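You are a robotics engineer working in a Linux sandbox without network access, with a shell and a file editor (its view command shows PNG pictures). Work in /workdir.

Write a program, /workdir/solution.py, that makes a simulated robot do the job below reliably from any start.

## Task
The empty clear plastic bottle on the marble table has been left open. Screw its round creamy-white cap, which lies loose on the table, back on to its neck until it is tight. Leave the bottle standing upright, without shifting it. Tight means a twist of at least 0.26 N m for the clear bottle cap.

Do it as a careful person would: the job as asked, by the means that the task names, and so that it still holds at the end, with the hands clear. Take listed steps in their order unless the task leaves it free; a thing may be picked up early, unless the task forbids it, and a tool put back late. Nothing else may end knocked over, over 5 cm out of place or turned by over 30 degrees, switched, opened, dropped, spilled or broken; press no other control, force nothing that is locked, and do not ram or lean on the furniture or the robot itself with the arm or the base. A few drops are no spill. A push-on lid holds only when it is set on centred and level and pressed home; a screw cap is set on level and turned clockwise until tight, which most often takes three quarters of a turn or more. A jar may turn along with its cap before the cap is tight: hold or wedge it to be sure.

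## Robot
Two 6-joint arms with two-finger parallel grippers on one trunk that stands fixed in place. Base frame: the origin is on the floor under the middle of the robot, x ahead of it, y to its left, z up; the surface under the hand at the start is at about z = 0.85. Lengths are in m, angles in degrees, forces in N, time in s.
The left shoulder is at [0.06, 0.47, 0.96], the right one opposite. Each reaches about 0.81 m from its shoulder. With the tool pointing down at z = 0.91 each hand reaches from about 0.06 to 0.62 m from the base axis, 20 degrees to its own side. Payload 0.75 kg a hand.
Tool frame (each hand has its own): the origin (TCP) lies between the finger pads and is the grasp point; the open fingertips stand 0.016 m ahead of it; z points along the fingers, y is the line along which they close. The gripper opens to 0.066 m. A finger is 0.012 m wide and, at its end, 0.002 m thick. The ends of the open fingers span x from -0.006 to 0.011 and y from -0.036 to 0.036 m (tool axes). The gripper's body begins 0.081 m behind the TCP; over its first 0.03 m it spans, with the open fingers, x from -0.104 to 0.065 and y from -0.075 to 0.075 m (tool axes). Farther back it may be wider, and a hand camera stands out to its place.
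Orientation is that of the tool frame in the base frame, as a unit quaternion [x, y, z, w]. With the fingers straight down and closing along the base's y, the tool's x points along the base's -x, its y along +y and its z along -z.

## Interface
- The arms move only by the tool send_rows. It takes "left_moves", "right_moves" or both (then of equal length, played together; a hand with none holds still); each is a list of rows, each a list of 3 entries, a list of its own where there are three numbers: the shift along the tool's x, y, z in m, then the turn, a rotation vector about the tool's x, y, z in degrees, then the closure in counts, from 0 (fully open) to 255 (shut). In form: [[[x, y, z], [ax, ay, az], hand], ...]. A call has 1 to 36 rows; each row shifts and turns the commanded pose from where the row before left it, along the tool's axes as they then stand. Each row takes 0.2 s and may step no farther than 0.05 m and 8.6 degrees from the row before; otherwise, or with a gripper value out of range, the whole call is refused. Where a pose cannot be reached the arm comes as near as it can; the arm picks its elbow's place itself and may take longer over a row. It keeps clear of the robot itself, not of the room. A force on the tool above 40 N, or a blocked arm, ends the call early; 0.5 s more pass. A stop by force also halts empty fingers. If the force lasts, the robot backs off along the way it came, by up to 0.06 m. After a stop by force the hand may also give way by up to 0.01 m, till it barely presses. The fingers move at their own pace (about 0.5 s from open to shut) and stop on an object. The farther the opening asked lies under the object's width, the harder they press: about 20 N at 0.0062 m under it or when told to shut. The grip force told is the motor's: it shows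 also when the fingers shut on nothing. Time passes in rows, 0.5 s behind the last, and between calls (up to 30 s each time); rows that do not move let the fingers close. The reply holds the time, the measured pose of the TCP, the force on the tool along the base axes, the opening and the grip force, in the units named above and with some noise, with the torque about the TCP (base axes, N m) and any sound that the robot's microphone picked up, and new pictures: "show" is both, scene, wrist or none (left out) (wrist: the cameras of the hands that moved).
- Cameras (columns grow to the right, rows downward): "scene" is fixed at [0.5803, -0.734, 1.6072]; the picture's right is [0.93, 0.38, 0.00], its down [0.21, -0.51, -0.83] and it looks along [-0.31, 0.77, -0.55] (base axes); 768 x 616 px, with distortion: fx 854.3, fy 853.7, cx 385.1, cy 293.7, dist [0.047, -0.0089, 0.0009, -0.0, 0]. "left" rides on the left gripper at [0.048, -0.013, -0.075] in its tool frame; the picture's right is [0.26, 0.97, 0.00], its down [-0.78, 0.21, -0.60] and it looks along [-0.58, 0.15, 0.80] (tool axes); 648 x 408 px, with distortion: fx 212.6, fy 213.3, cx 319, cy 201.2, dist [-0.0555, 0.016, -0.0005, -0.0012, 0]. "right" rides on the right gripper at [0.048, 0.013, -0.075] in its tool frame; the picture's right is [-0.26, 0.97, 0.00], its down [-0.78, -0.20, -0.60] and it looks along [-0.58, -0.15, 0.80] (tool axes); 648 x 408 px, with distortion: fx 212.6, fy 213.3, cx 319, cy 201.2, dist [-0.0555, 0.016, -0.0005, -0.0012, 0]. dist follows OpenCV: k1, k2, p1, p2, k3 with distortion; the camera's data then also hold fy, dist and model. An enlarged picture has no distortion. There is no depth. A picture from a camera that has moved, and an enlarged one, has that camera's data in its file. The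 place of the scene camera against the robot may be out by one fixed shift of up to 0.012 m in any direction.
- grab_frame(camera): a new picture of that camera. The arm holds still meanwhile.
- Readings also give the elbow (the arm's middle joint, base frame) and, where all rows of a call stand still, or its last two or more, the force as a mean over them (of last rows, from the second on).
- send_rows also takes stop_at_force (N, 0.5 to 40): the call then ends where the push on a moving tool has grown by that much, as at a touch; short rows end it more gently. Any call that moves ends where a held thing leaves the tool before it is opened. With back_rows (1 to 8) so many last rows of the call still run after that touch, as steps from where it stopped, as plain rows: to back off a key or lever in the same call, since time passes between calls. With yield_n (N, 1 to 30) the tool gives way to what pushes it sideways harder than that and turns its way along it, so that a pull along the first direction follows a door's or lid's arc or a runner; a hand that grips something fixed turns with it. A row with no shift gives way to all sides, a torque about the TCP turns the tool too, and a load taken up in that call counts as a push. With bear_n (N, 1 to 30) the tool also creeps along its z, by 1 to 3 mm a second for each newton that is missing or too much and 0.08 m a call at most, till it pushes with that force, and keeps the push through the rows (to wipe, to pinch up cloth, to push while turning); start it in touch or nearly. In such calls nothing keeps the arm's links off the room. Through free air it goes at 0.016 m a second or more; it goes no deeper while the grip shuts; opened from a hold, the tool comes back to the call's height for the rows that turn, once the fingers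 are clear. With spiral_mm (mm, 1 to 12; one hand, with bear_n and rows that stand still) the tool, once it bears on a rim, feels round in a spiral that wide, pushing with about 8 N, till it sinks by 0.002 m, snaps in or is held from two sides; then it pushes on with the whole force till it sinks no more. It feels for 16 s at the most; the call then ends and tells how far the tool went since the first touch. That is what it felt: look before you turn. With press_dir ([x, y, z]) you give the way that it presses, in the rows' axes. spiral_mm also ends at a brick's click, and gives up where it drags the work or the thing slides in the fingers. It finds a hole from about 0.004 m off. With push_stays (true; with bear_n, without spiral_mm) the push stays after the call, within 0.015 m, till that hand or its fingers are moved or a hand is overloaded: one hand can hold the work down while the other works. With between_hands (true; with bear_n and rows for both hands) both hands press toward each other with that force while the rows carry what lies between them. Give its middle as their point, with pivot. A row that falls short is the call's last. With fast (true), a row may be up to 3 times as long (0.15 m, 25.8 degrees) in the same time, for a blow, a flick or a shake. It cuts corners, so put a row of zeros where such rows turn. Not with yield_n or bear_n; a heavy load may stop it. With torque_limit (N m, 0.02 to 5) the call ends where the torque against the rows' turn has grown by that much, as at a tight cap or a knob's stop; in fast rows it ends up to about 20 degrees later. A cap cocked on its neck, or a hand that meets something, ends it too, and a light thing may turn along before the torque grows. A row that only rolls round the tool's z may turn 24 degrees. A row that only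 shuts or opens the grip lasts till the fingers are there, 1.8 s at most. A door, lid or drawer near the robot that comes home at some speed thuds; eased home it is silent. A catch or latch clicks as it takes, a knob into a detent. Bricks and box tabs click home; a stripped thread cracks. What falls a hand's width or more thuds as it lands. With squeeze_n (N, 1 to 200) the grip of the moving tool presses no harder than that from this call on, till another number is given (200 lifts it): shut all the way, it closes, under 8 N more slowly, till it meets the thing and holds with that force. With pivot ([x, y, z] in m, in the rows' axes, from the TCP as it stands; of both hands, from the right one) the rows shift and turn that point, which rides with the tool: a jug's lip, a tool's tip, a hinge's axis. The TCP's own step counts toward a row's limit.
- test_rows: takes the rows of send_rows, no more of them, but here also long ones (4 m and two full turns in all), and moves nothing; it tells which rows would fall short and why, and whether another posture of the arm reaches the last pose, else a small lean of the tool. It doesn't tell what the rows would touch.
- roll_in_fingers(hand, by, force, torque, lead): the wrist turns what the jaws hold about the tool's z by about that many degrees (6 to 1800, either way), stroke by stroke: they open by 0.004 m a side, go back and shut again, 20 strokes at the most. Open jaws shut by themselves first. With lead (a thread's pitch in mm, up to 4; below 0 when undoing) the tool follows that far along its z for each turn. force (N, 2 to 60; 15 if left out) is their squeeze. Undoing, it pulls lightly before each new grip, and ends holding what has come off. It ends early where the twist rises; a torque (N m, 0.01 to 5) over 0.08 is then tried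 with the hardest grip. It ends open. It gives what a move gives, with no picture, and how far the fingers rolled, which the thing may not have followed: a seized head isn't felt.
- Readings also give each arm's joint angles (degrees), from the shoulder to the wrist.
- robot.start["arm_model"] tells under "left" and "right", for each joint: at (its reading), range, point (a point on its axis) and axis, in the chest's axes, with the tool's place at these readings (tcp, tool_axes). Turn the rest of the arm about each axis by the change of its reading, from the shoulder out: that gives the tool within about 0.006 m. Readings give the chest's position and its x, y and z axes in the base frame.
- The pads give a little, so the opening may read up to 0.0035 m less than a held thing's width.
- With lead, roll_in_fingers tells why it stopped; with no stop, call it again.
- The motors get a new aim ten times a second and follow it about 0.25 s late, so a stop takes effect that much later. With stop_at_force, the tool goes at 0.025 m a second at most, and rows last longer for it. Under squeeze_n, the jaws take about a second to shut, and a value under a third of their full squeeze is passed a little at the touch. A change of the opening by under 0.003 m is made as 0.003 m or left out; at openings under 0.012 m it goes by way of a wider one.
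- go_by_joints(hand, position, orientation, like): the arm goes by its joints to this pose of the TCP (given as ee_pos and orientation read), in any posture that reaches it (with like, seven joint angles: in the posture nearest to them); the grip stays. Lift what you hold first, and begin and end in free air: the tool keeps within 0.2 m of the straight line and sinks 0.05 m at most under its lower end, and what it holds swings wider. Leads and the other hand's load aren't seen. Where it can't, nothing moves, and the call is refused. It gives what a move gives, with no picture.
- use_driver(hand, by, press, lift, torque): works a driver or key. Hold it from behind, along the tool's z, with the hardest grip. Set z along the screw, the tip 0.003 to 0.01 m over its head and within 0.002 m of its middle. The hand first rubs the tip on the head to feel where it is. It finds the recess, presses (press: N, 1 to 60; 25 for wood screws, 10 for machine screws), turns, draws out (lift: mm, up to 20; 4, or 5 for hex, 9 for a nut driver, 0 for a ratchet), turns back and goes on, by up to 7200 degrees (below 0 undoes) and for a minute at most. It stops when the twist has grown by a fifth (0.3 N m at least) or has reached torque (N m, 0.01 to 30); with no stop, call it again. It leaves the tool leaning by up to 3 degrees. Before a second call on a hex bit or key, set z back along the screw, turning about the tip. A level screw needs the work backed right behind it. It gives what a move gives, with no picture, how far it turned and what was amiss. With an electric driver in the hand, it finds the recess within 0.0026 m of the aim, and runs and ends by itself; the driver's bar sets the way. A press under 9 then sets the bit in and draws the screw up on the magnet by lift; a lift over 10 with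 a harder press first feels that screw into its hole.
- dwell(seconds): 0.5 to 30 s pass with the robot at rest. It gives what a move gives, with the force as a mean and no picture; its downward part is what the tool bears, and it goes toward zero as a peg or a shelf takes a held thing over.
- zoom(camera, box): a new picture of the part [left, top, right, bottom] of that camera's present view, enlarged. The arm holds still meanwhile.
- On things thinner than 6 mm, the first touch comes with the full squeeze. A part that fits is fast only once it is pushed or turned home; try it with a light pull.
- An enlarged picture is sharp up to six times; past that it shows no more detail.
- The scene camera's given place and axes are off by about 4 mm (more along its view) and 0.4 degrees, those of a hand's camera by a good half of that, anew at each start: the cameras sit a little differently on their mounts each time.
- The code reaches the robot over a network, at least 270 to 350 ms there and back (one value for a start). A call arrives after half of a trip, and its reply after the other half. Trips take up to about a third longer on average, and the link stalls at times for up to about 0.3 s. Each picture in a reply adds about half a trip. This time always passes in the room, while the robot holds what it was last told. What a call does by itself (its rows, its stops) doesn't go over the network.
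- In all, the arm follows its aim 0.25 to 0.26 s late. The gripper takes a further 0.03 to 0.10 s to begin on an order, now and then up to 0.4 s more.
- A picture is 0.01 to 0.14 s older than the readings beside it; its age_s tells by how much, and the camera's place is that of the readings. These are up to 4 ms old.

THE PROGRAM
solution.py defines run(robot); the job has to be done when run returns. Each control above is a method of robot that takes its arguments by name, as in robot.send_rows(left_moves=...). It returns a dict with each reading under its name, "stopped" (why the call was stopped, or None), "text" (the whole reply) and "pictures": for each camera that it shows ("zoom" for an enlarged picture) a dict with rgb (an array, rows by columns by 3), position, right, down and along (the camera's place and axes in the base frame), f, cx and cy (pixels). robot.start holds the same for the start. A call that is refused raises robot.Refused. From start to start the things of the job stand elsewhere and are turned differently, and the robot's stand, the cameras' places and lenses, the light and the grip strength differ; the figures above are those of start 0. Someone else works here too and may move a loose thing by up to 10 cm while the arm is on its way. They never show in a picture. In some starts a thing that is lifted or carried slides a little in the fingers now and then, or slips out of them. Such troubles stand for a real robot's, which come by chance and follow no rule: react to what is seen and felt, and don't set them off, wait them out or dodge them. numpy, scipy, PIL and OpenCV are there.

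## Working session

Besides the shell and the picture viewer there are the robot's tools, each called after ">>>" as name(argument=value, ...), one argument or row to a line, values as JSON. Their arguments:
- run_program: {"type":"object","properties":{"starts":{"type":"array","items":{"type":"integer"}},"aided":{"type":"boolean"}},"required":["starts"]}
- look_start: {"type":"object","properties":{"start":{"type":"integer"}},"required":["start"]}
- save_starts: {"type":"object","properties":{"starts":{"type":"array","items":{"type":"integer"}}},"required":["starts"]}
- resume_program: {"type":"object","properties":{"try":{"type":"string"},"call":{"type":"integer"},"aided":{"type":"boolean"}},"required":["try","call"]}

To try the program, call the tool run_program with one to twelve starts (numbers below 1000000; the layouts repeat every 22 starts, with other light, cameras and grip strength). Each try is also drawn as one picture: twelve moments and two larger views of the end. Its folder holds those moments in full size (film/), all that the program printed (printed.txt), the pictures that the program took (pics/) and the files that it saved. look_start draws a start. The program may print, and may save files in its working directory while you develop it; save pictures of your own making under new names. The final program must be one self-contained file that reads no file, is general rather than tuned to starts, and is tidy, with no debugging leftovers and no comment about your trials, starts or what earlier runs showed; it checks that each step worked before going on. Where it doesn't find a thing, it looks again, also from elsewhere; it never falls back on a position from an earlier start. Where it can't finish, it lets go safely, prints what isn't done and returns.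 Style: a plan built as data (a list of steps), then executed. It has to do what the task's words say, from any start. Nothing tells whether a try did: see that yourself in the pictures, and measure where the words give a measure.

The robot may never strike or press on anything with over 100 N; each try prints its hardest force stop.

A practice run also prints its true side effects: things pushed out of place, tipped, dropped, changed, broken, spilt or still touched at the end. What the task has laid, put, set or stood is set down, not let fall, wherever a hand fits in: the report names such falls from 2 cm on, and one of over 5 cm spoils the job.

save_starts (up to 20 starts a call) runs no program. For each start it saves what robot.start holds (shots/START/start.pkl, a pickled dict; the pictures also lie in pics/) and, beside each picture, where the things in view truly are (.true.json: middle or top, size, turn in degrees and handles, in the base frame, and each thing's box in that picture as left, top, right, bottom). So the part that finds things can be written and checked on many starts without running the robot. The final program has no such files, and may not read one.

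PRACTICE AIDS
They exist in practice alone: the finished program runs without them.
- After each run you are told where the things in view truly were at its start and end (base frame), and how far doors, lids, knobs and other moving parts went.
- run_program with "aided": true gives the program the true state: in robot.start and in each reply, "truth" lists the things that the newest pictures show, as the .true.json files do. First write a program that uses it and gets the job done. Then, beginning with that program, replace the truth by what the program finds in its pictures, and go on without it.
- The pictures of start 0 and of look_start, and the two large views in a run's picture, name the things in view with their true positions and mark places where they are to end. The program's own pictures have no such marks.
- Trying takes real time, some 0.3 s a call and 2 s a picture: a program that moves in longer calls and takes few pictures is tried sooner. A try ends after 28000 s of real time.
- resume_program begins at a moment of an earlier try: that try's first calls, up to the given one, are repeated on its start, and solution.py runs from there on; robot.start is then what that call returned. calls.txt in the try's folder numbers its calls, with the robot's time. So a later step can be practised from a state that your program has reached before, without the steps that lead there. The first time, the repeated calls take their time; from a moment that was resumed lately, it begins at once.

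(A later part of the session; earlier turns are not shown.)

```bash
cd /workdir && cat src/p5*.py
```

```text
# ---------------------------------------------------------------- the job

THREAD = 270  # the turn from seated to tight, roughly
TWIST = 0.36  # N m beyond free running; tight is 0.26
SEARCH_CENTRES = [(0.36, 0.0), (0.56, 0.0), (0.3, 0.24), (0.3, -0.24), (0.52, 0.24), (0.52, -0.24)]
HOLDER_WAY = [(0.19, 0.2), (0.075, 0.105), (0.035, 0.1), (0.0, 0.1), (0.0, HOLD_HEIGHT)]  # standoff and height


class Job:
    def __init__(self, robot):
        self.link = Link(robot)
        self.arms = [Arm(self.link, side) for side in ('left', 'right')]
        self.scene, self.table = Camera(self.link, 'scene'), TableMap()
        self.worker, self.holder = self.arms
        self.bottle = None          # where its foot is
        self.cap = None             # its pose when last seen out of the fingers
        self.carried = None         # its pose in the tool frame, while it is carried
        self.rest = None            # the pose in which a carried cap can be set down
        self.turned = 0.0           # how far it has been turned on the neck
        self.offset = np.zeros(3)   # the holder's true place less the one it reads
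        self.hold = None            # where the holder reads the bottle's foot to be
        self.stroke = None          # lean, and first and last heading, of a stroke of the screwing
        self.neck_level = None      # the working hand's levelling over the neck

    def planner(self):
        return Planner(self.arms, self.bottle, self.table.clutter(self.cap))

    def work_with(self, arm):
        self.worker, self.holder = self.arms if arm is self.arms[0] else self.arms[::-1]
        self.offset = np.zeros(3)

    # Looking

    def confirm(self, camera, frame, thing, guess, doubt=None):
        """Fit a thing in an enlarged picture of where it is thought to be. Gives the fit or None."""
        doubt = doubt or camera.doubt
        picture = camera.close_up(frame, guess.at(thing.middle), thing.size + 2 * doubt[0])
        fit = fit_near(picture, thing, guess, doubt, tries=6)
        DBG.fit(picture, thing, fit, camera.name)  #DBG
        return fit if fit.score > thing.sure and thing.shading_fits(picture, fit) else None

    def search(self, camera, thing, centre, reach=0.13):
        """Look for a thing on the table round a centre. Gives the fit or None."""
        frame = camera.frame()
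        self.table.add(frame)
        if not frame.shows(centre + np.vstack([np.zeros(3), np.eye(3), -np.eye(3)]) * reach / 2).any():
            return None
        picture = camera.close_up(frame, centre + thing.middle * UP, reach + thing.size)
        fits = [refine(picture, thing, pose, camera.doubt, 1.0)
                for pose in likely_poses(picture, thing, centre, reach, most=10)]
        DBG('search', thing.name, camera.name, centre, [(round(f.score, 2), round(tilt_of(f.axis))) for f in sorted(fits, key=lambda f: -f.score)][:6])  #DBG
        tried = []
        for fit in sorted(fits, key=lambda fit: -fit.score):
            if fit.score < 0.6 * thing.sure or len(tried) == 4:
                break
            if all(length(fit.foot - other.foot) > 0.004 or fit.axis @ other.axis < 0.9 for other in tried):
                tried.append(fit)
                if found := self.confirm(camera, frame, thing, fit):
                    return found
        return None

    def find(self, thing, last):
        """How a thing rests on the table: by the fixed camera, or else by a hand's camera from above."""
        centres = [np.array([x, y, TABLE]) for x, y in SEARCH_CENTRES]
        if last is not None:
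            centres = [np.r_[last[:2], TABLE], *sorted(centres, key=lambda c: length(c - last))]
        for centre in centres:
            if fit := self.search(self.scene, thing, centre):
                place, ray = fit.settled().ground(), fit.foot - self.scene.frame().eye
                place = place + ray * (TABLE - place[2]) / ray[2]
                unmoved = last is not None and length(place - last) < 0.03  # a hand's close look was more exact
                return resting(last if unmoved else place, fit.settled().axis)
        for centre in centres:
            arm = min(self.arms, key=lambda a: length(a.shoulder - centre))
            self.travel(arm, *arm.leaning(centre + 0.27 * UP - 0.13 * direction(arm.heading(centre))))
            fit = self.search(arm.camera, thing, centre)
            self.park(arm)
            if fit:
                return resting(np.r_[fit.settled().ground()[:2], TABLE], fit.settled().axis)
        raise Failed(f'the {thing.name} is nowhere to be seen')

    def level_by(self, bottle):
        """Level the working hand by a fit of the upright bottle, and note where that is."""
        tcp, correction = self.worker.pose()[0], upright(bottle.axis)
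        self.worker.level = correction @ self.worker.level
        self.bottle = tcp + correction @ (bottle.foot - tcp)

    def view_bottle(self, doubt, hidden=None):
        """Look at the bottle from above, past the carried cap if that is `hidden`."""
        camera, guess = self.worker.camera, Fit(self.bottle, UP)
        picture = camera.close_up(camera.frame(), guess.at(BOTTLE.middle), BOTTLE.size + 2 * doubt[0])
        if hidden is not None:
            picture.hide(hidden.points(CAP_BODY))
        guesses = [guess, *likely_poses(picture, NEAR_BOTTLE, self.bottle, reach=0.045, most=1)]
        fit = best_of(fit_near(picture, NEAR_BOTTLE, guess, doubt, tries=5) for guess in guesses)
        DBG.fit(picture, BOTTLE, fit, 'view')  #DBG
        if fit.score < NEAR_BOTTLE.sure or length((fit.at(MOUTH) - self.bottle) * FLAT) > 0.016:
            raise Failed('the bottle is not where it was', resume='clear the view')
        self.level_by(fit)

    def view_holder(self, doubt):
        """See how far the holder truly stands from where it reads, against the bottle; this also levels it."""
        arm, (position, axes) = self.worker, self.holder.pose()
        guess, opening = position + self.offset, self.holder.read('width')
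        fingers = guess + np.vstack([finger_points(opening, side, (0, 10, 20, 35)) for side in (1, -1)]) @ axes.T
        poses = Planner.views(arm, self.bottle, fingers, guess + OPEN_HAND @ axes.T)
        pictures, feet = [], []
        for pose in sorted(poses, key=lambda pose: length(arm.posture(*pose) - arm.joints())):
            self.travel(arm, *pose)
            self.view_bottle((0.003, 0.003, 1.0))
            pictures.append(arm.camera.close_up(arm.camera.frame(), guess, 0.05 + doubt))
            feet.append(self.bottle)
        self.bottle = np.mean(feet, 0)
        for picture, foot in zip(pictures, feet):
            picture.eye, picture.contrast = picture.eye + self.bottle - foot, 0.4
        seen, seen_axes, score = fit_fingers(pictures, guess, axes, opening, doubt)
        DBG.fingers(pictures, seen, seen_axes, opening, score, position, axes)  #DBG
        if score < 0.33:
            raise Failed('the holding hand is not to be seen beside the bottle')
        self.holder.level = seen_axes @ axes.T @ self.holder.level
        self.offset = seen - position
        self.hold = self.bottle - self.offset

    def sight_cap(self):
        """See from the working hand where the cap lies. Gives how far that is from where it was thought to be."""
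        arm, before = self.worker, self.cap
        self.travel(arm, *arm.facing_down_on(before.ground() + 0.03 * UP, 0.17))
        fit = self.search(arm.camera, CAP, before.ground(), reach=0.045)
        if not fit or fit.settled().axis @ before.axis < 0.9:
            raise Failed('the cap is not where it was', resume='clear the view')
        self.cap = fit.settled()
        return self.cap.ground() - before.ground()

    def view_cap(self, doubt):
        """Look at the cap from close by, and note where it is. Gives the fit or None."""
        camera = self.worker.camera
        fit = self.confirm(camera, camera.frame(), NEAR_CAP, self.cap, doubt)
        if fit:
            self.cap = fit.settled()
        return fit

    def note_carried(self, cap, rest):
        position, axes = self.worker.pose()
        self.carried, self.rest = Fit(axes.T @ (cap.foot - position), axes.T @ cap.axis), rest

    def view_carried(self):
        """See how the cap lies in the fingers. Gives its pose in the base frame."""
        arm = self.worker
        self.check_grip()
        position, axes = arm.pose()
        guess, frame = Fit(position + axes @ self.carried.foot, axes @ self.carried.axis), arm.camera.frame()
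        fit = (self.confirm(arm.camera, frame, NEAR_CAP, guess, (0.002, 0.002, 3.0))
               or self.confirm(arm.camera, frame, NEAR_CAP, guess, (0.005, 0.005, 8.0)) or guess)
        self.note_carried(fit, self.rest)
        DBG('carried', self.carried.at(0.008), np.degrees(np.arcsin(self.carried.axis[:2])))  #DBG
        return fit

    def view_neck(self):
        """See the neck under the carried cap. Gives the way from the middle of the mouth to that of the cap's rim."""
        cap, camera, guess = self.view_carried(), self.worker.camera, Fit(self.bottle, UP)
        picture = camera.close_up(camera.frame(), guess.at(NECK.middle), NECK.size)
        picture.hide(cap.points(CAP_BODY))
        fit = fit_near(picture, NECK, guess, (0.003, 0.001, 0.5), tries=8)
        DBG.fit(picture, NECK, fit, 'neck')  #DBG
        if fit.score < NECK.sure:
            raise Failed('the neck is not to be seen under the cap')
        self.bottle = fit.at(CAP_SEAT) - CAP_SEAT * UP
        miss = cap.at(CAP_MIDDLE) - self.bottle - (MOUTH + CAP_MIDDLE) * UP
        DBG.truth(f'miss {(miss * 1000).round(1)} piv {np.degrees(np.arcsin(self.carried.axis[0])):.0f} ')  #DBG
        return miss

    def has_cap(self):
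        return self.worker.closure == 255 and abs(self.worker.read('width') - CAP_WIDTH) < 0.003

    def check_grip(self):
        if not self.has_cap():
            raise Failed('the cap is not in the fingers', resume='clear the view')

    # Moving about

    def rise(self, arm, height=0.2):
        position, axes = arm.pose()
        if position[2] < TABLE + height - 0.01:
            arm.slide(*arm.nearest(np.r_[position[:2], TABLE + height], axes))

    def travel(self, arm, position, axes):
        """Swing a hand to a pose: by a higher way, if the direct one passes near the bottle or the other arm."""
        other, = (a for a in self.arms if a is not arm)
        things = [other.body(other.joints()) + self.offset * (other is self.holder)]
        obstacles = cKDTree(np.vstack(things + ([] if self.bottle is None else [self.bottle + BOTTLE_SKIN])))
        for height in (0, 0.16, 0.19, 0.23, 0.27):
            start, end = (arm.nearest(np.r_[p[:2], max(p[2], TABLE + height)], a) if height else (p, a)
                          for p, a in (arm.pose(), (position, axes)))
            way = np.linspace(arm.posture(*start) if height else arm.joints(), arm.posture(*end), 16)
            gaps = [gap(obstacles, arm.body(joints)) for joints in way]
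            if min(gaps) > min(0.018, 0.8 * gaps[0], 0.8 * gaps[-1]):
                break
        DBG('travel', arm.side, height, np.round([gaps[0], min(gaps), gaps[-1]], 3))  #DBG
        if height:
            self.rise(arm, height)
        arm.swing(*end)
        if end[0][2] > position[2]:
            arm.slide(position, axes)

    def park(self, arm):
        """Take a hand that is in free air up and out to its own side."""
        self.rise(arm)
        self.travel(arm, *arm.leaning(np.array([0.24, 0.6 * arm.shoulder[1], TABLE + 0.27])))

    def over(self, position, axes):
        """The pose from which the working hand comes down to one on the table."""
        return self.worker.nearest(position + 0.15 * UP - 0.05 * axes[:, 2] * FLAT, axes)

    def holder_way(self):
        return [hold_pose(self.holder, self.hold, *stage) for stage in HOLDER_WAY]

    def release_bottle(self):
        """If the holder is at the bottle: stop pressing, open, and back out along the fingers."""
        holder = self.holder
        position, axes = holder.pose()
        if tilt_of(-axes[:, 2]) > 75 and position[2] < TABLE + 0.14:
            if holder.closure:
                for _ in range(4):
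                    if holder.read('contact_force')[2] > 2:
                        holder.shift(0.004 * UP)
                        DBG.truth(f'unload {holder.pose()[0]} {holder.read("contact_force")}')  #DBG
                holder.grip(OPEN)
                DBG.truth(f'holder open {holder.pose()[0]} {holder.read("contact_force")}')  #DBG
            axes = holder.pose()[1]
            position = position + 0.01 * UP
            holder.go(position, axes, across=0.004, along=0.006, angle=3.0)
            DBG.truth(f'holder up {holder.pose()[0]} {holder.read("contact_force")}')  #DBG
            holder.slide(position - 0.07 * axes[:, 2] + 0.01 * UP, axes, step=0.012)
            holder.slide(position - 0.14 * axes[:, 2] + 0.07 * UP, axes)

    # Handling the cap

    def take_cap(self, grasp):
        """Come down on the cap by sight, pinch it and lift it."""
        arm = self.worker
        position, axes = pinch_pose(self.cap, grasp.heading, grasp.lean)
        self.travel(arm, *self.over(position, axes))
        for distance, doubt in ((0.04, (0.005, 0.005, 2.5)), (0.018, (0.002, 0.002, 2.0))):
            arm.slide(*arm.nearest(position - distance * (axes[:, 2] - 0.3 * UP), axes))
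            if not self.view_cap(doubt):
                raise Failed('the cap is not where it was')
            position, axes = pinch_pose(self.cap, grasp.heading, grasp.lean)
        arm.go(position, axes, step=0.008, across=0.0015, along=0.003, angle=1.5)
        if self.cap.lies_flat():
            arm.press(seconds=1.6)
        DBG.truth('before pick')  #DBG
        arm.grip(SHUT)
        DBG.truth(f'picked {arm.read("width")} {arm.read("grip_force")}')  #DBG
        self.check_grip()
        position, axes = arm.pose()
        self.note_carried(self.cap, rest=(position, axes))
        arm.slide(*arm.nearest(position + 0.03 * UP, axes))
        DBG.truth('lifted')  #DBG
        self.view_carried()

    def put_cap_down(self):
        """Empty the working hand: a cap that it carries is set down on the table."""
        arm = self.worker
        if self.carried and self.has_cap():
            position, axes = self.rest
            self.rise(arm, 0.15)
            self.travel(arm, *self.over(position, axes))
            arm.slide(*arm.nearest(position + 0.025 * UP, axes))
            arm.go(position + 0.012 * UP, axes, step=0.008, across=0.004, along=0.004, angle=2.0)
            arm.press(seconds=3)
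            DBG.truth('set down')  #DBG
            arm.grip(OPEN)
            DBG.truth('opened')  #DBG
            arm.slide(*arm.nearest(arm.pose()[0] + 0.04 * UP, axes), step=0.01)
            DBG.truth('off')  #DBG
        elif arm.closure:
            arm.grip(OPEN)
        self.carried = None

    def drag_cap(self, grasp, way):
        """Set the shut fingers on the cap and draw it along."""
        arm = self.worker
        arm.grip(SHUT, squeeze=10)
        position, axes = drag_pose(self.cap, self.bottle, grasp)
        self.travel(arm, *self.over(position, axes))
        arm.slide(*arm.nearest(position - 0.04 * axes[:, 2], axes))
        if not self.view_cap((0.005, 0.005, 2.5)):
            raise Failed('the cap is not where it was')
        position, axes = drag_pose(self.cap, self.bottle, grasp)
        arm.go(position + 0.006 * UP, axes, step=0.008, across=0.003, along=0.003, angle=2.0)
        arm.press(seconds=2.4)
        DBG.truth('on top')  #DBG
        arm.slide(arm.pose()[0] + way, axes, step=0.005, **arm.lightly_down())
        DBG.truth('drawn')  #DBG
        arm.slide(*arm.nearest(arm.pose()[0] + 0.03 * UP, axes), step=0.01)

    def pass_cap(self, rest):
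        """Pass an upended cap to the other hand, which so gets it from the top and can set it down at `rest`."""
        giver, taker, side = self.worker, self.holder, np.sign(self.worker.shoulder[1])
        lean = 90 + np.degrees(np.arctan2(self.carried.axis[0], self.carried.axis[2])) / 2
        giving, taking = hand_axes(-90 * side, lean), hand_axes(90 * side, lean, roll=90 * side)
        position, ahead = MEETING - giving @ self.carried.at(CAP_MIDDLE), taking[:, 2]
        self.rise(giver)
        self.travel(taker, MEETING - 0.1 * ahead, taking)
        self.travel(giver, position + 0.08 * ahead * FLAT, giving)
        giver.slide(position, giving)
        cap = self.view_carried()
        try:
            for thing, doubt, distance in ((CAP, (0.01, 0.008, 3.0), 0.045), (NEAR_CAP, (0.003, 0.004, 2.0), 0.02),
                                           (NEAR_CAP, (0.002, 0.002, 2.0), 0.003)):
                cap = self.confirm(taker.camera, taker.camera.frame(), thing, cap, doubt)
                if not cap:
                    raise Failed('the cap is not to be seen in the other hand')
                taker.go(cap.at(CAP_MIDDLE) - taking @ PINCH - distance * ahead, taking, step=0.012, across=0.002, angle=2.0)
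            DBG.truth('before take')  #DBG
            if abs(taker.grip(SHUT) - CAP_WIDTH) > 0.003:
                raise Failed('the other hand did not get the cap')
            self.work_with(taker)
            self.note_carried(cap, rest)
        finally:
            self.holder.grip(OPEN)
            position, axes = self.holder.pose()
            self.holder.slide(position - 0.1 * axes[:, 2], axes)
            DBG.truth('passed')  #DBG
        self.park(giver)

    def move_cap(self, move):
        """Bring the cap to a better place or lie."""
        self.work_with(move.arm)
        start = self.cap.ground()
        if min(length(place - self.bottle) for place in (start, move.result.ground())) < 0.14:
            self.survey_bottle()
        error = self.sight_cap()
        if move.kind == 'drag':
            return self.drag_cap(move.grasp, move.result.ground() - start)
        self.take_cap(move.grasp)
        result = Fit(move.result.foot + error, move.result.axis)
        rest = pinch_pose(result, move.setting.heading, move.setting.lean)
        if move.kind == 'pass':
            self.pass_cap(rest)
        self.cap, self.rest = result, rest
        self.put_cap_down()

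    def carry_lean(self):
        return np.degrees(np.arctan2(-self.carried.axis[0], -self.carried.axis[2]))

    def carry_pose(self, foot):
        """The pose that holds the carried cap level at a place."""
        for more in range(0, 40, 2):
            axes = hand_axes(self.worker.heading(self.bottle), self.carry_lean() + more)
            position = foot + CAP_MIDDLE * UP - axes @ self.carried.at(CAP_MIDDLE)
            if self.worker.reaches(position, axes):
                break
        return position, axes

    def take_seated_cap(self, heading, lean):
        """Come down round the cap on the neck and shut the fingers."""
        arm = self.worker
        arm.slide(*screw_pose(self.cap.foot + 0.016 * UP, heading, lean))
        fit = self.view_cap((0.002, 0.002, 2.0))
        if not fit or tilt_of(fit.axis) > 8:
            raise Failed('the cap does not sit level on the neck')
        arm.go(*screw_pose(self.cap.foot, heading, lean), step=0.008, across=0.001, along=0.0015, angle=1.0)
        DBG.truth('before regrip')  #DBG
        arm.grip(SHUT)
        if not self.has_cap():
            raise Failed('the fingers did not get the cap on the neck')

    def leave_seated_cap(self):
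        arm = self.worker
        arm.grip(AJAR)
        position, axes = arm.pose()
        arm.slide(*arm.nearest(position + 0.016 * UP, axes))

    # The steps

    def clear_view(self):
        self.put_cap_down()
        self.rise(self.worker)
        self.release_bottle()
        for arm in (self.worker, self.holder):
            self.park(arm)

    def find_things(self):
        self.bottle = self.find(BOTTLE, self.bottle).foot
        self.cap = self.find(CAP, self.cap and self.cap.ground())

    def choose_hands(self):
        """Give the cap to the hand that has it easier; if neither can fetch it as it lies, move it first."""
        for _ in range(5):
            planner = self.planner()
            cost, arm = planner.worker(self.cap)
            DBG('hands', cost, arm and arm.side, self.cap.ground(), self.cap.axis)  #DBG
            if arm:
                return self.work_with(arm)
            if not any(planner.strokes.values()):
                raise Failed('the bottle stands where the two hands cannot both reach it')
            move = planner.move(self.cap)
            if move is None:
                break
            DBG('move', move.cost, move.kind, move.arm.side, move.grasp, move.setting, move.result.ground(), move.result.axis)  #DBG
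            self.move_cap(move)
            self.clear_view()
            self.find_things()
        raise Failed('neither hand can get at the cap')

    def survey_bottle(self):
        arm = self.worker
        self.travel(arm, *arm.leaning(self.bottle + 0.21 * UP))
        fit = self.search(arm.camera, NEAR_BOTTLE, self.bottle, reach=0.045)
        if not fit:
            raise Failed('the bottle is not where it was')
        self.level_by(fit)
        self.travel(arm, *arm.leaning(self.bottle + 0.17 * UP))
        self.view_bottle((0.003, 0.003, 1.0))

    def measure_neck(self):
        """Find the neck against the hand's roll axis: views from two sides cancel the camera's own error."""
        arm, rows, places, levels = self.worker, [], [], []
        for roll in roll_range(arm):
            self.travel(arm, *arm.leaning(self.bottle + 0.15 * UP, roll))
            self.view_bottle((0.003, 0.002, 1.0))
            rows.append(np.c_[np.eye(3), -arm.pose()[1][:, :2]])
            places.append(self.bottle)
            levels.append(arm.level)
        solution = np.linalg.lstsq(np.vstack(rows), np.concatenate(places), rcond=None)[0]
        self.bottle = solution[:3]
        arm.camera.shift[:2] += solution[3:]
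        DBG('neck', solution, turn_vector(levels[0]), turn_vector(levels[1]))  #DBG
        arm.level = self.neck_level = Rotation.from_matrix(np.array(levels)).mean().as_matrix()

    def line_up_holder(self):
        """Bring the holder up to the bottle by sight, note its way there, and take it out of the way again."""
        holder, self.hold = self.holder, self.bottle
        holder.level = np.eye(3)
        self.travel(holder, *self.holder_way()[0])
        holder.slide(*self.holder_way()[1])
        self.view_holder(0.01)
        holder.go(*self.holder_way()[2], step=0.012, across=0.002, along=0.004, angle=1.5)
        self.view_holder(0.003)
        for pose in self.holder_way()[1::-1]:
            holder.slide(*pose)
        self.park(holder)

    def pick_cap(self):
        self.put_cap_down()
        self.rise(self.worker, 0.15)
        self.sight_cap()
        planner = self.planner()
        grasp, self.stroke = planner.fetch(self.worker, self.cap), planner.strokes[self.worker]
        DBG('grasp', grasp and np.round([grasp.cost, grasp.heading, grasp.lean], 1), round(self.worker.heading(self.cap.foot)))  #DBG
        if not grasp:
            raise Failed(f'the {self.worker.side} hand cannot get at the cap', resume='clear the view')
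        self.take_cap(grasp)

    def carry_cap(self):
        self.rise(self.worker, 0.14)
        DBG.truth('up')  #DBG
        self.travel(self.worker, *self.carry_pose(lookout(self.worker, self.bottle, self.carry_lean())))
        DBG.truth('over')  #DBG
        self.view_bottle((0.004, 0.004, 1.5), hidden=self.view_carried())

    def hold_bottle(self):
        holder, (far, near, close, astride, there) = self.holder, self.holder_way()
        self.travel(holder, *far)
        holder.slide(*near)
        holder.go(*close, step=0.012, across=0.002, along=0.004, angle=1.5)
        self.view_bottle((0.004, 0.004, 1.5), hidden=self.view_carried())
        holder.go(*astride, step=0.01, across=0.002, along=0.003, angle=1.5)
        holder.go(*there, step=0.005, across=0.0015, along=0.003, angle=1.2)
        DBG.truth('before grip')  #DBG
        width = holder.grip(SHUT, squeeze=5)
        DBG.truth(f'light grip {width}')  #DBG
        if not 0.043 < width < 0.062:
            raise Failed('the fingers did not get the bottle by its shoulder')
        holder.grip(SHUT, squeeze=20)
        holder.send([holder.aim] * 8, bear_n=4, press_dir=[1, 0, 0], push_stays=True)
        DBG.truth(f'pressed {holder.read("width")} {holder.pose()[0]} {holder.read("contact_force")}')  #DBG

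    def set_cap_on(self):
        """Centre the cap over the mouth by sight and lower it; where it stays on the rim, feel for the way on."""
        arm = self.worker
        self.view_bottle((0.004, 0.004, 1.5), hidden=self.view_carried())
        for _ in range(5):
            position, axes = self.carry_pose(self.bottle + (MOUTH + 0.004) * UP)
            for _ in range(4):
                arm.go(position, axes, step=0.01)
                miss = self.view_neck()
                position = arm.pose()[0] - miss + 0.004 * UP
                if length(miss[:2]) < 0.0012:
                    break
            arm.slide(position - 0.009 * UP, axes, step=0.002)
            DBG('down')  #DBG
            miss = self.view_neck()
            if miss[2] < -0.003:
                arm.press(seconds=2.4)
            elif length(miss[:2]) < 0.0035:
                DBG('spiral')  #DBG
                arm.press(seconds=2, spiral_mm=3)
            if self.view_neck()[2] < CAP_SEAT - MOUTH + 0.003:
                position, axes = arm.pose()
                self.cap, self.carried, self.turned = Fit(position + axes @ self.carried.foot, UP), None, 0.0
                DBG.truth('released')  #DBG
                return
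            arm.slide(position + 0.005 * UP, axes, step=0.005)
        raise Failed('the cap does not go over the neck')

    def screw_cap(self):
        arm, free, twists = self.worker, [], [0.0]
        self.leave_seated_cap()
        arm.level = self.neck_level
        lean, first, last = self.stroke
        DBG('stroke', lean, first, last)  #DBG
        while self.turned < 3 * THREAD:
            self.take_seated_cap(first, lean)
            left, tight = first - last, False
            while left > 3 and not tight:
                if free and (self.turned > THREAD - 45 or twists[-1] > 0.12):
                    angle, torque = arm.twist(4, GRASP, bear_n=4)
                else:
                    angle, torque = arm.twist(min(left, 24), GRASP, bear_n=4, torque_limit=0.25)
                    free.append(torque)
                left, self.turned = left - max(angle, 2), self.turned + angle
                twists.append(torque - min(np.median(free), 0.2))
                tight = np.mean(twists[-2:]) > TWIST or twists[-1] > TWIST + 0.12
                DBG.truth(f'turned {self.turned:.0f} torque {torque:.2f} twist {twists[-1]:.2f} holder {self.holder.read("wrist_torque")[2]}')  #DBG
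            self.leave_seated_cap()
            if tight:
                if self.turned < THREAD - 70:
                    raise Failed('the cap jams before it is home')
                return
        raise Failed('the cap does not get tight')

    def let_go(self):
        arm = self.worker
        arm.grip(OPEN)
        position, axes = arm.pose()
        arm.slide(*arm.nearest(position - 0.04 * axes[:, 2], axes))
        DBG.truth('worker up')  #DBG
        self.release_bottle()
        DBG.truth('holder out')  #DBG

    def check_result(self):
        fit = self.view_cap((0.004, 0.003, 2.0))
        if not fit or tilt_of(fit.axis) > 8:
            raise Failed('the cap is not to be seen level on the upright bottle')

    def withdraw(self):
        self.clear_view()
        DBG.truth('end')  #DBG


# ---------------------------------------------------------------- the plan

@dataclass(frozen=True)
class Step:
    name: str
    action: Callable
    resume: str  # the step to go on from if this one fails


PLAN = [
    Step('clear the view', Job.clear_view, resume='clear the view'),
    Step('find the bottle and the cap', Job.find_things, resume='clear the view'),
    Step('choose the hands', Job.choose_hands, resume='clear the view'),
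    Step('look the bottle over', Job.survey_bottle, resume='clear the view'),
    Step('measure the neck', Job.measure_neck, resume='clear the view'),
    Step('line up the holding hand', Job.line_up_holder, resume='clear the view'),
    Step('pick up the cap', Job.pick_cap, resume='pick up the cap'),
    Step('carry the cap to the bottle', Job.carry_cap, resume='clear the view'),
    Step('hold the bottle', Job.hold_bottle, resume='clear the view'),
    Step('set the cap on the neck', Job.set_cap_on, resume='clear the view'),
    Step('screw the cap tight', Job.screw_cap, resume='screw the cap tight'),
    Step('let go', Job.let_go, resume='let go'),
    Step('check the result', Job.check_result, resume='check the result'),
    Step('withdraw the hands', Job.withdraw, resume='withdraw the hands'),
]
```

```bash
cd /workdir && cat src/p1.py src/p3.py
```

```text
"""Screw the loose cap on to the clear bottle.

One hand holds the bottle by its shoulder; the other fetches the cap, sets it on the neck and
turns it tight.  Both things are found by fitting their edges in the pictures.  The bottle, seen
from above, also shows how each hand truly stands, which the motors' readings do not.
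Lengths are in m and angles in degrees, unless a name or a comment says otherwise.
"""
from dataclasses import dataclass
from functools import cached_property
from itertools import combinations, product
from typing import Callable

import cv2
import numpy as np
from scipy.spatial import cKDTree
from scipy.spatial.transform import Rotation

UP, FLAT = np.array([0.0, 0.0, 1.0]), np.array([1.0, 1.0, 0.0])
TABLE = 0.85

# Heights over the bottle's foot, and the cap's size.
HOLD_HEIGHT, CAP_SEAT, MOUTH = 0.085, 0.103, 0.112
CAP_HEIGHT, CAP_WIDTH = 0.016, 0.0425
CAP_MIDDLE = CAP_HEIGHT / 2

# Openings of the fingers.
OPEN, AJAR, SHUT = 0.066, 0.057, 0.0


class Failed(Exception):
    """A step did not work out. `resume` names the step to go on from, if not the usual one."""

    def __init__(self, reason, resume=None):
        super().__init__(reason)
        self.resume = resume


# ---------------------------------------------------------------- geometry

def unit(v):
    return v / np.linalg.norm(v, axis=-1, keepdims=True)


def length(v):
    return float(np.linalg.norm(v))


def turn(vector):
    """Rotation matrix of a rotation vector."""
    return Rotation.from_rotvec(vector, degrees=True).as_matrix()


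def turn_vector(matrix):
    return Rotation.from_matrix(matrix).as_rotvec(degrees=True)


def upright(axis):
    """The smallest rotation that makes an axis vertical."""
    return Rotation.align_vectors([UP], [axis])[0].as_matrix()


def tilt_of(axis):
    return float(np.degrees(np.arccos(np.clip(axis[2], -1, 1))))


def bearing(v):
    return float(np.degrees(np.arctan2(v[1], v[0])))


def direction(heading):
    return turn(heading * UP)[:, 0]


def wrap(angle):
    return (angle + 180) % 360 - 180


def hand_axes(heading, lean=0.0, roll=0.0):
    """Fingers down, then tipped forward along the heading by lean, then rolled clockwise."""
    return turn(heading * UP) @ turn([0, 180 - lean, 0]) @ turn(roll * UP)


def box_points(low, high):
    """Points that fill a box given in mm."""
    sides = [np.linspace(a, b, int(np.ceil((b - a) / 14)) + 1) for a, b in zip(low, high)]
    return np.stack(np.meshgrid(*sides), -1).reshape(-1, 3) / 1000


def gap(tree, points):
    """The least distance from some points to those of a k-d tree, up to 0.1 m."""
    return min(float(tree.query(points, distance_upper_bound=0.1)[0].min()), 0.1)


# ---------------------------------------------------------------- the robot

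class Link:
    """The robot, with its newest readings."""

    def __init__(self, robot):
        self.robot, self.readings = robot, dict(robot.start)

    def call(self, control, **arguments):
        try:
            reply = getattr(self.robot, control)(**arguments)
        except self.robot.Refused as refusal:
            raise Failed(f'the robot refused: {refusal}') from refusal
        self.readings.update(reply)
        return reply


class Camera:
    """The fixed camera."""
    doubt = (0.003, 0.002, 0.2)

    def __init__(self, link, name):
        self.link, self.name = link, name

    def place(self, eye, axes):
        return eye, axes

    def take(self, control, **arguments):
        data, = self.link.call(control, camera=self.name, **arguments)['pictures'].values()
        axes = Rotation.from_matrix(np.array([data['right'], data['down'], data['along']])).as_matrix()
        return Picture(data, *self.place(np.array(data['position'], float), axes))

    def frame(self):
        return self.take('grab_frame')

    def close_up(self, frame, point, radius):
        """An enlarged picture of the ball round a point; `frame` is this camera's whole view."""
        size = np.array(frame.grey.shape[::-1])
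        rim = frame.pixel(point + radius * np.vstack([frame.axes[:2], -frame.axes[:2]]))
        half = size * np.clip((np.ptp(rim, axis=0) / size).max(), 1 / 6, 0.98) / 2
        middle = np.clip((rim.min(0) + rim.max(0)) / 2, half, size - half)
        return self.take('zoom', box=[int(v) for v in (*(middle - half), *(middle + half))])


class HandCamera(Camera):
    """A hand's camera; `shift` is where it truly sits against its given place, in the tool frame."""
    doubt = (0.004, 0.006, 2.5)

    def __init__(self, arm):
        super().__init__(arm.link, arm.side)
        self.arm, self.shift = arm, np.zeros(3)

    def place(self, eye, axes):
        tcp, tool = self.arm.pose()
        return tcp + self.arm.level @ (eye - tcp) + tool @ self.shift, axes @ self.arm.level.T

    @cached_property
    def window(self):
        """A picture in the tool frame whose mask leaves out its border and the open fingers."""
        frame, (tcp, tool) = self.frame(), self.arm.pose()
        window = Picture(frame.data, tool.T @ (frame.eye - tcp), frame.axes @ tool)
        cv2.rectangle(window.mask, (0, 0), window.mask.shape[::-1], 0, 30)
        for side in (1, -1):
            window.hide(finger_points(OPEN, side, (0, 55, 70)))
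        return window

    def share_seen(self, points, position, axes):
        """The share of some points that would be in view with the open hand at a pose."""
        pixels = self.window.pixel((points - position) @ axes)
        return float(cv2.remap(self.window.mask, pixels[None], None, cv2.INTER_NEAREST).mean())


class Arm:
    """One arm. Orientations are true ones: `level` turns what the motors read into them."""
    JOINTS = [0, 1, 3, 4, 5, 6]
    SLACK = np.array([0.05, 0.8, 0.4, 0.1, 0.15, 0.1])  # half the play that friction leaves a joint
    NIMBLE = [0, 3, 4, 5]                                # the joints with little of it
    WRIST, REACH = 0.2, 0.59                             # TCP to wrist, and wrist to shoulder at most

    def __init__(self, link, side):
        self.link, self.side = link, side
        model, chest = link.readings['arm_model'][side], np.array(link.readings['chest position'])
        self.home_joints = np.array(model['at'])[self.JOINTS]
        self.joint_axes = unit(np.array(model['axis'])[self.JOINTS])
        self.joint_points = np.array(model['point'])[self.JOINTS] + chest
        self.limits = np.array(model['range'])[self.JOINTS]
        self.home = np.array(model['tcp']) + chest, Rotation.from_matrix(np.array(model['tool_axes']).T).as_matrix()
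        self.shoulder = self.joint_points[1]
        self.level = np.eye(3)
        self.camera = HandCamera(self)
        self.closure = 0
        self.aim = self.joints()                          # the joint angles last commanded
        self.sag = np.array([0, -0.4, 0, 0, -0.1, 0])     # aim less angle, in the middle of the play

    def read(self, name):
        return np.array(self.link.readings[f'{self.side}_{name}'])

    def pose(self):
        return self.read('ee_pos'), self.level @ Rotation.from_quat(self.read('orientation')).as_matrix()

    def heading(self, point):
        return bearing(point - self.shoulder)

    # Kinematics

    def forward(self, joints):
        """Position, orientation and Jacobian (per radian) of the tool, and where the joints are."""
        rotation, shift, axes, points = np.eye(3), np.zeros(3), [], []
        for axis, point, step in zip(self.joint_axes, self.joint_points,
                                     turn(self.joint_axes * (joints - self.home_joints)[:, None])):
            axes.append(rotation @ axis)
            points.append(rotation @ point + shift)
            shift = shift + rotation @ (point - step @ point)
            rotation = rotation @ step
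        position = rotation @ self.home[0] + shift
        jacobian = np.vstack([np.cross(axes, position - np.array(points)).T, np.transpose(axes)])
        return position, self.level @ rotation @ self.home[1], jacobian, points

    def inverse(self, position, axes, joints):
        """The joint angles near the given ones for a pose, or None."""
        weight = np.array([1, 1, 1, 0.2, 0.2, 0.2])
        for _ in range(60):
            at, facing_now, jacobian, _ = self.forward(joints)
            error = weight * np.r_[position - at, np.radians(self.level.T @ turn_vector(axes @ facing_now.T))]
            if length(error) < 2e-5:
                return joints
            jacobian = weight[:, None] * jacobian
            step = np.degrees(np.linalg.solve(jacobian.T @ jacobian + 1e-5 * np.eye(6), jacobian.T @ error))
            joints = joints + step / max(1, np.abs(step).max() / 15)
        return None

    def joints(self):
        read = self.read('joint angles')[self.JOINTS]
        exact = self.inverse(*self.pose(), read)
        return read if exact is None else exact

    def reaches(self, position, axes):
        return length(position - self.WRIST * (self.level.T @ axes)[:, 2] - self.shoulder) < self.REACH

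    def posture_for(self, position, axes, margin=10):
        """Joint angles for a pose, with the elbow up, the forearm unrolled and a margin to their ends, or None."""
        swivel = self.home_joints[0] + self.joint_axes[0, 2] * (self.heading(position) - self.heading(self.home[0]))
        for pitch in (80, -45):
            joints = self.inverse(position, axes, np.array([swivel, 15, 85, 0, pitch, 0.0]))
            if joints is not None:
                joints = wrap(joints)
                if abs(joints[3]) < 80 and np.minimum(joints - self.limits[:, 0], self.limits[:, 1] - joints).min() > margin:
                    return joints
        return None

    def posture(self, position, axes):
        joints = self.posture_for(position, axes, margin=0)
        if joints is None:
            raise Failed(f'the {self.side} hand cannot reach {np.round(position, 2)}')
        return joints

    def leaning(self, position, roll=0.0):
        """The steepest orientation in which the hand reaches a position."""
        for lean in range(0, 80, 2):
            axes = hand_axes(self.heading(position), lean, roll)
            if self.reaches(position, axes):
                break
        return position, axes

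    def facing_down_on(self, point, distance):
        """The steepest pose in which the hand points at a point from a distance."""
        for lean in range(0, 80, 2):
            axes = hand_axes(self.heading(point), lean)
            if self.reaches(point - distance * axes[:, 2], axes):
                break
        return point - distance * axes[:, 2], axes

    def nearest(self, position, axes):
        """The pose, drawn towards the shoulder as far as the reach asks, or the wrist of a hand that points back."""
        inward = unit((self.shoulder - position) * FLAT)
        for distance in np.arange(0, 0.3, 0.005):
            drawn = position + distance * inward
            if self.reaches(drawn, axes) and (axes[:, 2] @ inward < 0.1 or self.posture_for(drawn, axes, 4) is not None):
                break
        return drawn, axes

    def body(self, joints):
        """Points that fill the hand and the forearm in a posture."""
        position, axes, _, points = self.forward(joints)
        forearm = np.linspace(position - self.WRIST * axes[:, 2], points[2], 12)
        rods = [forearm + offset for offset in 0.035 * np.vstack([np.eye(3), -np.eye(3)])]
        return np.vstack([position + OPEN_HAND @ axes.T, *rods])

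    # Motion

    def send(self, aims, **options):
        """Run the joints through a list of aims. Gives the last reply."""
        poses = [self.forward(aim)[:2] for aim in [self.aim, *aims]]
        rows = [[(old.T @ (to - at)).tolist(), turn_vector(old.T @ new).tolist(), self.closure]
                for (at, old), (to, new) in zip(poses, poses[1:])]
        before = self.joints()
        for first in range(0, len(rows), 36):
            reply = self.link.call('send_rows', **{f'{self.side}_moves': rows[first:first + 36]}, **options)
            if reply['stopped'] or 'out of reach' in reply['text']:
                self.aim = self.joints()
                return reply
        self.aim = np.array(aims[-1])
        now = self.joints()
        if 'bear_n' in options:
            self.aim = now + self.sag
        else:
            lag, moved = self.aim - now, now - before
            self.sag = np.where(np.abs(moved) > 0.2, lag - np.sign(moved) * self.SLACK, self.sag)
            self.sag = np.clip(self.sag, lag - 1.5 * self.SLACK, lag + 1.5 * self.SLACK)
        return reply

    def drive(self, aims, step, **options):
        """Move along aims, in rows no longer than step."""
        path = [self.aim]
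        for aim in aims:
            start, count = path[-1], 1
            while True:
                piece = np.linspace(start, aim, count + 1)
                poses = [self.forward(joints) for joints in piece]
                if all(length(a[0] - b[0]) < step and length(turn_vector(a[1].T @ b[1])) < 8.4
                       for a, b in zip(poses, poses[1:])):
                    break
                count += 1 + count // 4
            path.extend(piece[1:])
        reply = self.send(path[1:] + path[-1:], **options)
        if reply['stopped']:
            raise Failed(f'the {self.side} hand was stopped on its way')

    def aim_for(self, joints):
        return joints + self.sag + self.SLACK * np.clip((joints - self.joints()) / 0.1, -1, 1)

    def swing(self, position, axes, step=0.04):
        """Go to a pose by the joints."""
        joints = self.posture(position, axes)
        if joints[4] * self.aim[4] > 0:
            return self.drive([self.aim_for(joints)], step)
        # The wrist bends through straight on the way, which rows of poses cannot describe.
        reply = self.link.call('go_by_joints', hand=self.side, position=position.tolist(), like=np.insert(joints, 2, 0).tolist(),
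                               orientation=Rotation.from_matrix(self.level.T @ axes).as_quat().tolist())
        DBG('by joints', joints, self.joints(), reply['time_s'])  #DBG
        if reply['stopped']:
            self.aim = self.joints()
            raise Failed(f'the {self.side} hand was stopped on its way')
        self.aim = joints

    def slide(self, position, axes, step=0.025, **options):
        """Go to a pose in a straight line."""
        start, old = self.pose()
        first = joints = self.joints()
        rotation = turn_vector(old.T @ axes)
        count = int(max(length(position - start) / 0.02, length(rotation) / 8)) + 1
        path = []
        for share in np.arange(1, count + 1) / count:
            joints = self.inverse(start + share * (position - start), old @ turn(share * rotation), joints)
            if joints is None:
                raise Failed(f'the {self.side} hand cannot reach {np.round(position, 2)}')
            path.append(joints)
        self.drive([b + self.sag + self.SLACK * np.clip((b - a) / 0.1, -1, 1)
                    for a, b in zip([first, *path], path)], step, **options)

    def settle(self, position, axes, across=0.0008, along=0.002, angle=0.7):
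        """Work off what friction has left of a move, with the nimble joints alone where they will do."""
        for _ in range(8):
            at, now = self.pose()
            weight = np.zeros((6, 6))
            weight[:3, :3] = now.T / np.array([across, across, along])[:, None]
            weight[3:, 3:] = np.eye(3) / np.radians(angle)
            error = weight @ np.r_[position - at, np.radians(self.level.T @ turn_vector(axes @ now.T))]
            DBG('settle', self.side, (now.T @ (position - at) * 1000).round(1), turn_vector(now.T @ axes).round(1), self.sag.round(1))  #DBG
            if length(error[:3]) < 1 and length(error[3:]) < 1.2:
                return
            joints = self.joints()
            jacobian = weight @ self.forward(joints)[2]
            step = np.zeros(6)
            step[self.NIMBLE] = np.linalg.lstsq(jacobian[:, self.NIMBLE], error, rcond=None)[0]
            if length(jacobian @ step - error) > 0.9:
                step = np.linalg.solve(jacobian.T @ jacobian + 10 * np.eye(6), jacobian.T @ error)
            step, lag = np.degrees(step), self.aim - joints
            lead = np.where(step > 0, np.maximum(lag, self.sag + self.SLACK), np.minimum(lag, self.sag - self.SLACK))
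            self.drive([joints + np.where(np.abs(step) > 0.03, step + lead, self.sag)], 0.02)

    def go(self, position, axes, step=0.025, **tolerances):
        self.slide(position, axes, step)
        self.settle(position, axes, **tolerances)

    def shift(self, by):
        """Move the aim of a hand that is held fast."""
        row = [(self.pose()[1].T @ by).tolist(), [0, 0, 0], self.closure]
        self.link.call('send_rows', **{f'{self.side}_moves': [row] + [[[0, 0, 0], *row[1:]]] * 2})
        self.aim = self.joints() + self.sag

    def lightly_down(self):
        """The options of a move that bears down lightly."""
        return dict(bear_n=4, press_dir=(self.pose()[1].T @ -UP).tolist())

    def press(self, seconds, **options):
        self.send([self.aim] * round(seconds / 0.2), **self.lightly_down(), **options)

    def twist(self, angle, pivot, **options):
        """Turn clockwise about the vertical through a point of the tool. Gives angle and torque."""
        before = self.pose()[1]
        down, count, still = before.T @ -UP, int(np.ceil(abs(angle) / 8)), [0, 0, 0]
        rows = [[still, (down * angle / count).tolist(), self.closure]] * count + [[still, still, self.closure]] * 2
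        self.link.call('send_rows', **{f'{self.side}_moves': rows}, pivot=pivot.tolist(),
                       press_dir=(np.sign(angle) * down).tolist(), **options)
        self.aim = self.joints() + self.sag
        axes = self.pose()[1]
        return -turn_vector(axes @ before.T)[2], -(self.level @ self.read('wrist_torque')) @ axes[:, 2] / down[2]

    def grip(self, opening, squeeze=40):
        """Open or shut the fingers where the hand is. Gives the opening they came to."""
        self.closure = int(round(255 * (1 - opening / OPEN)))
        self.send([self.joints() + self.sag], squeeze_n=squeeze)
        return float(self.read('width'))
```

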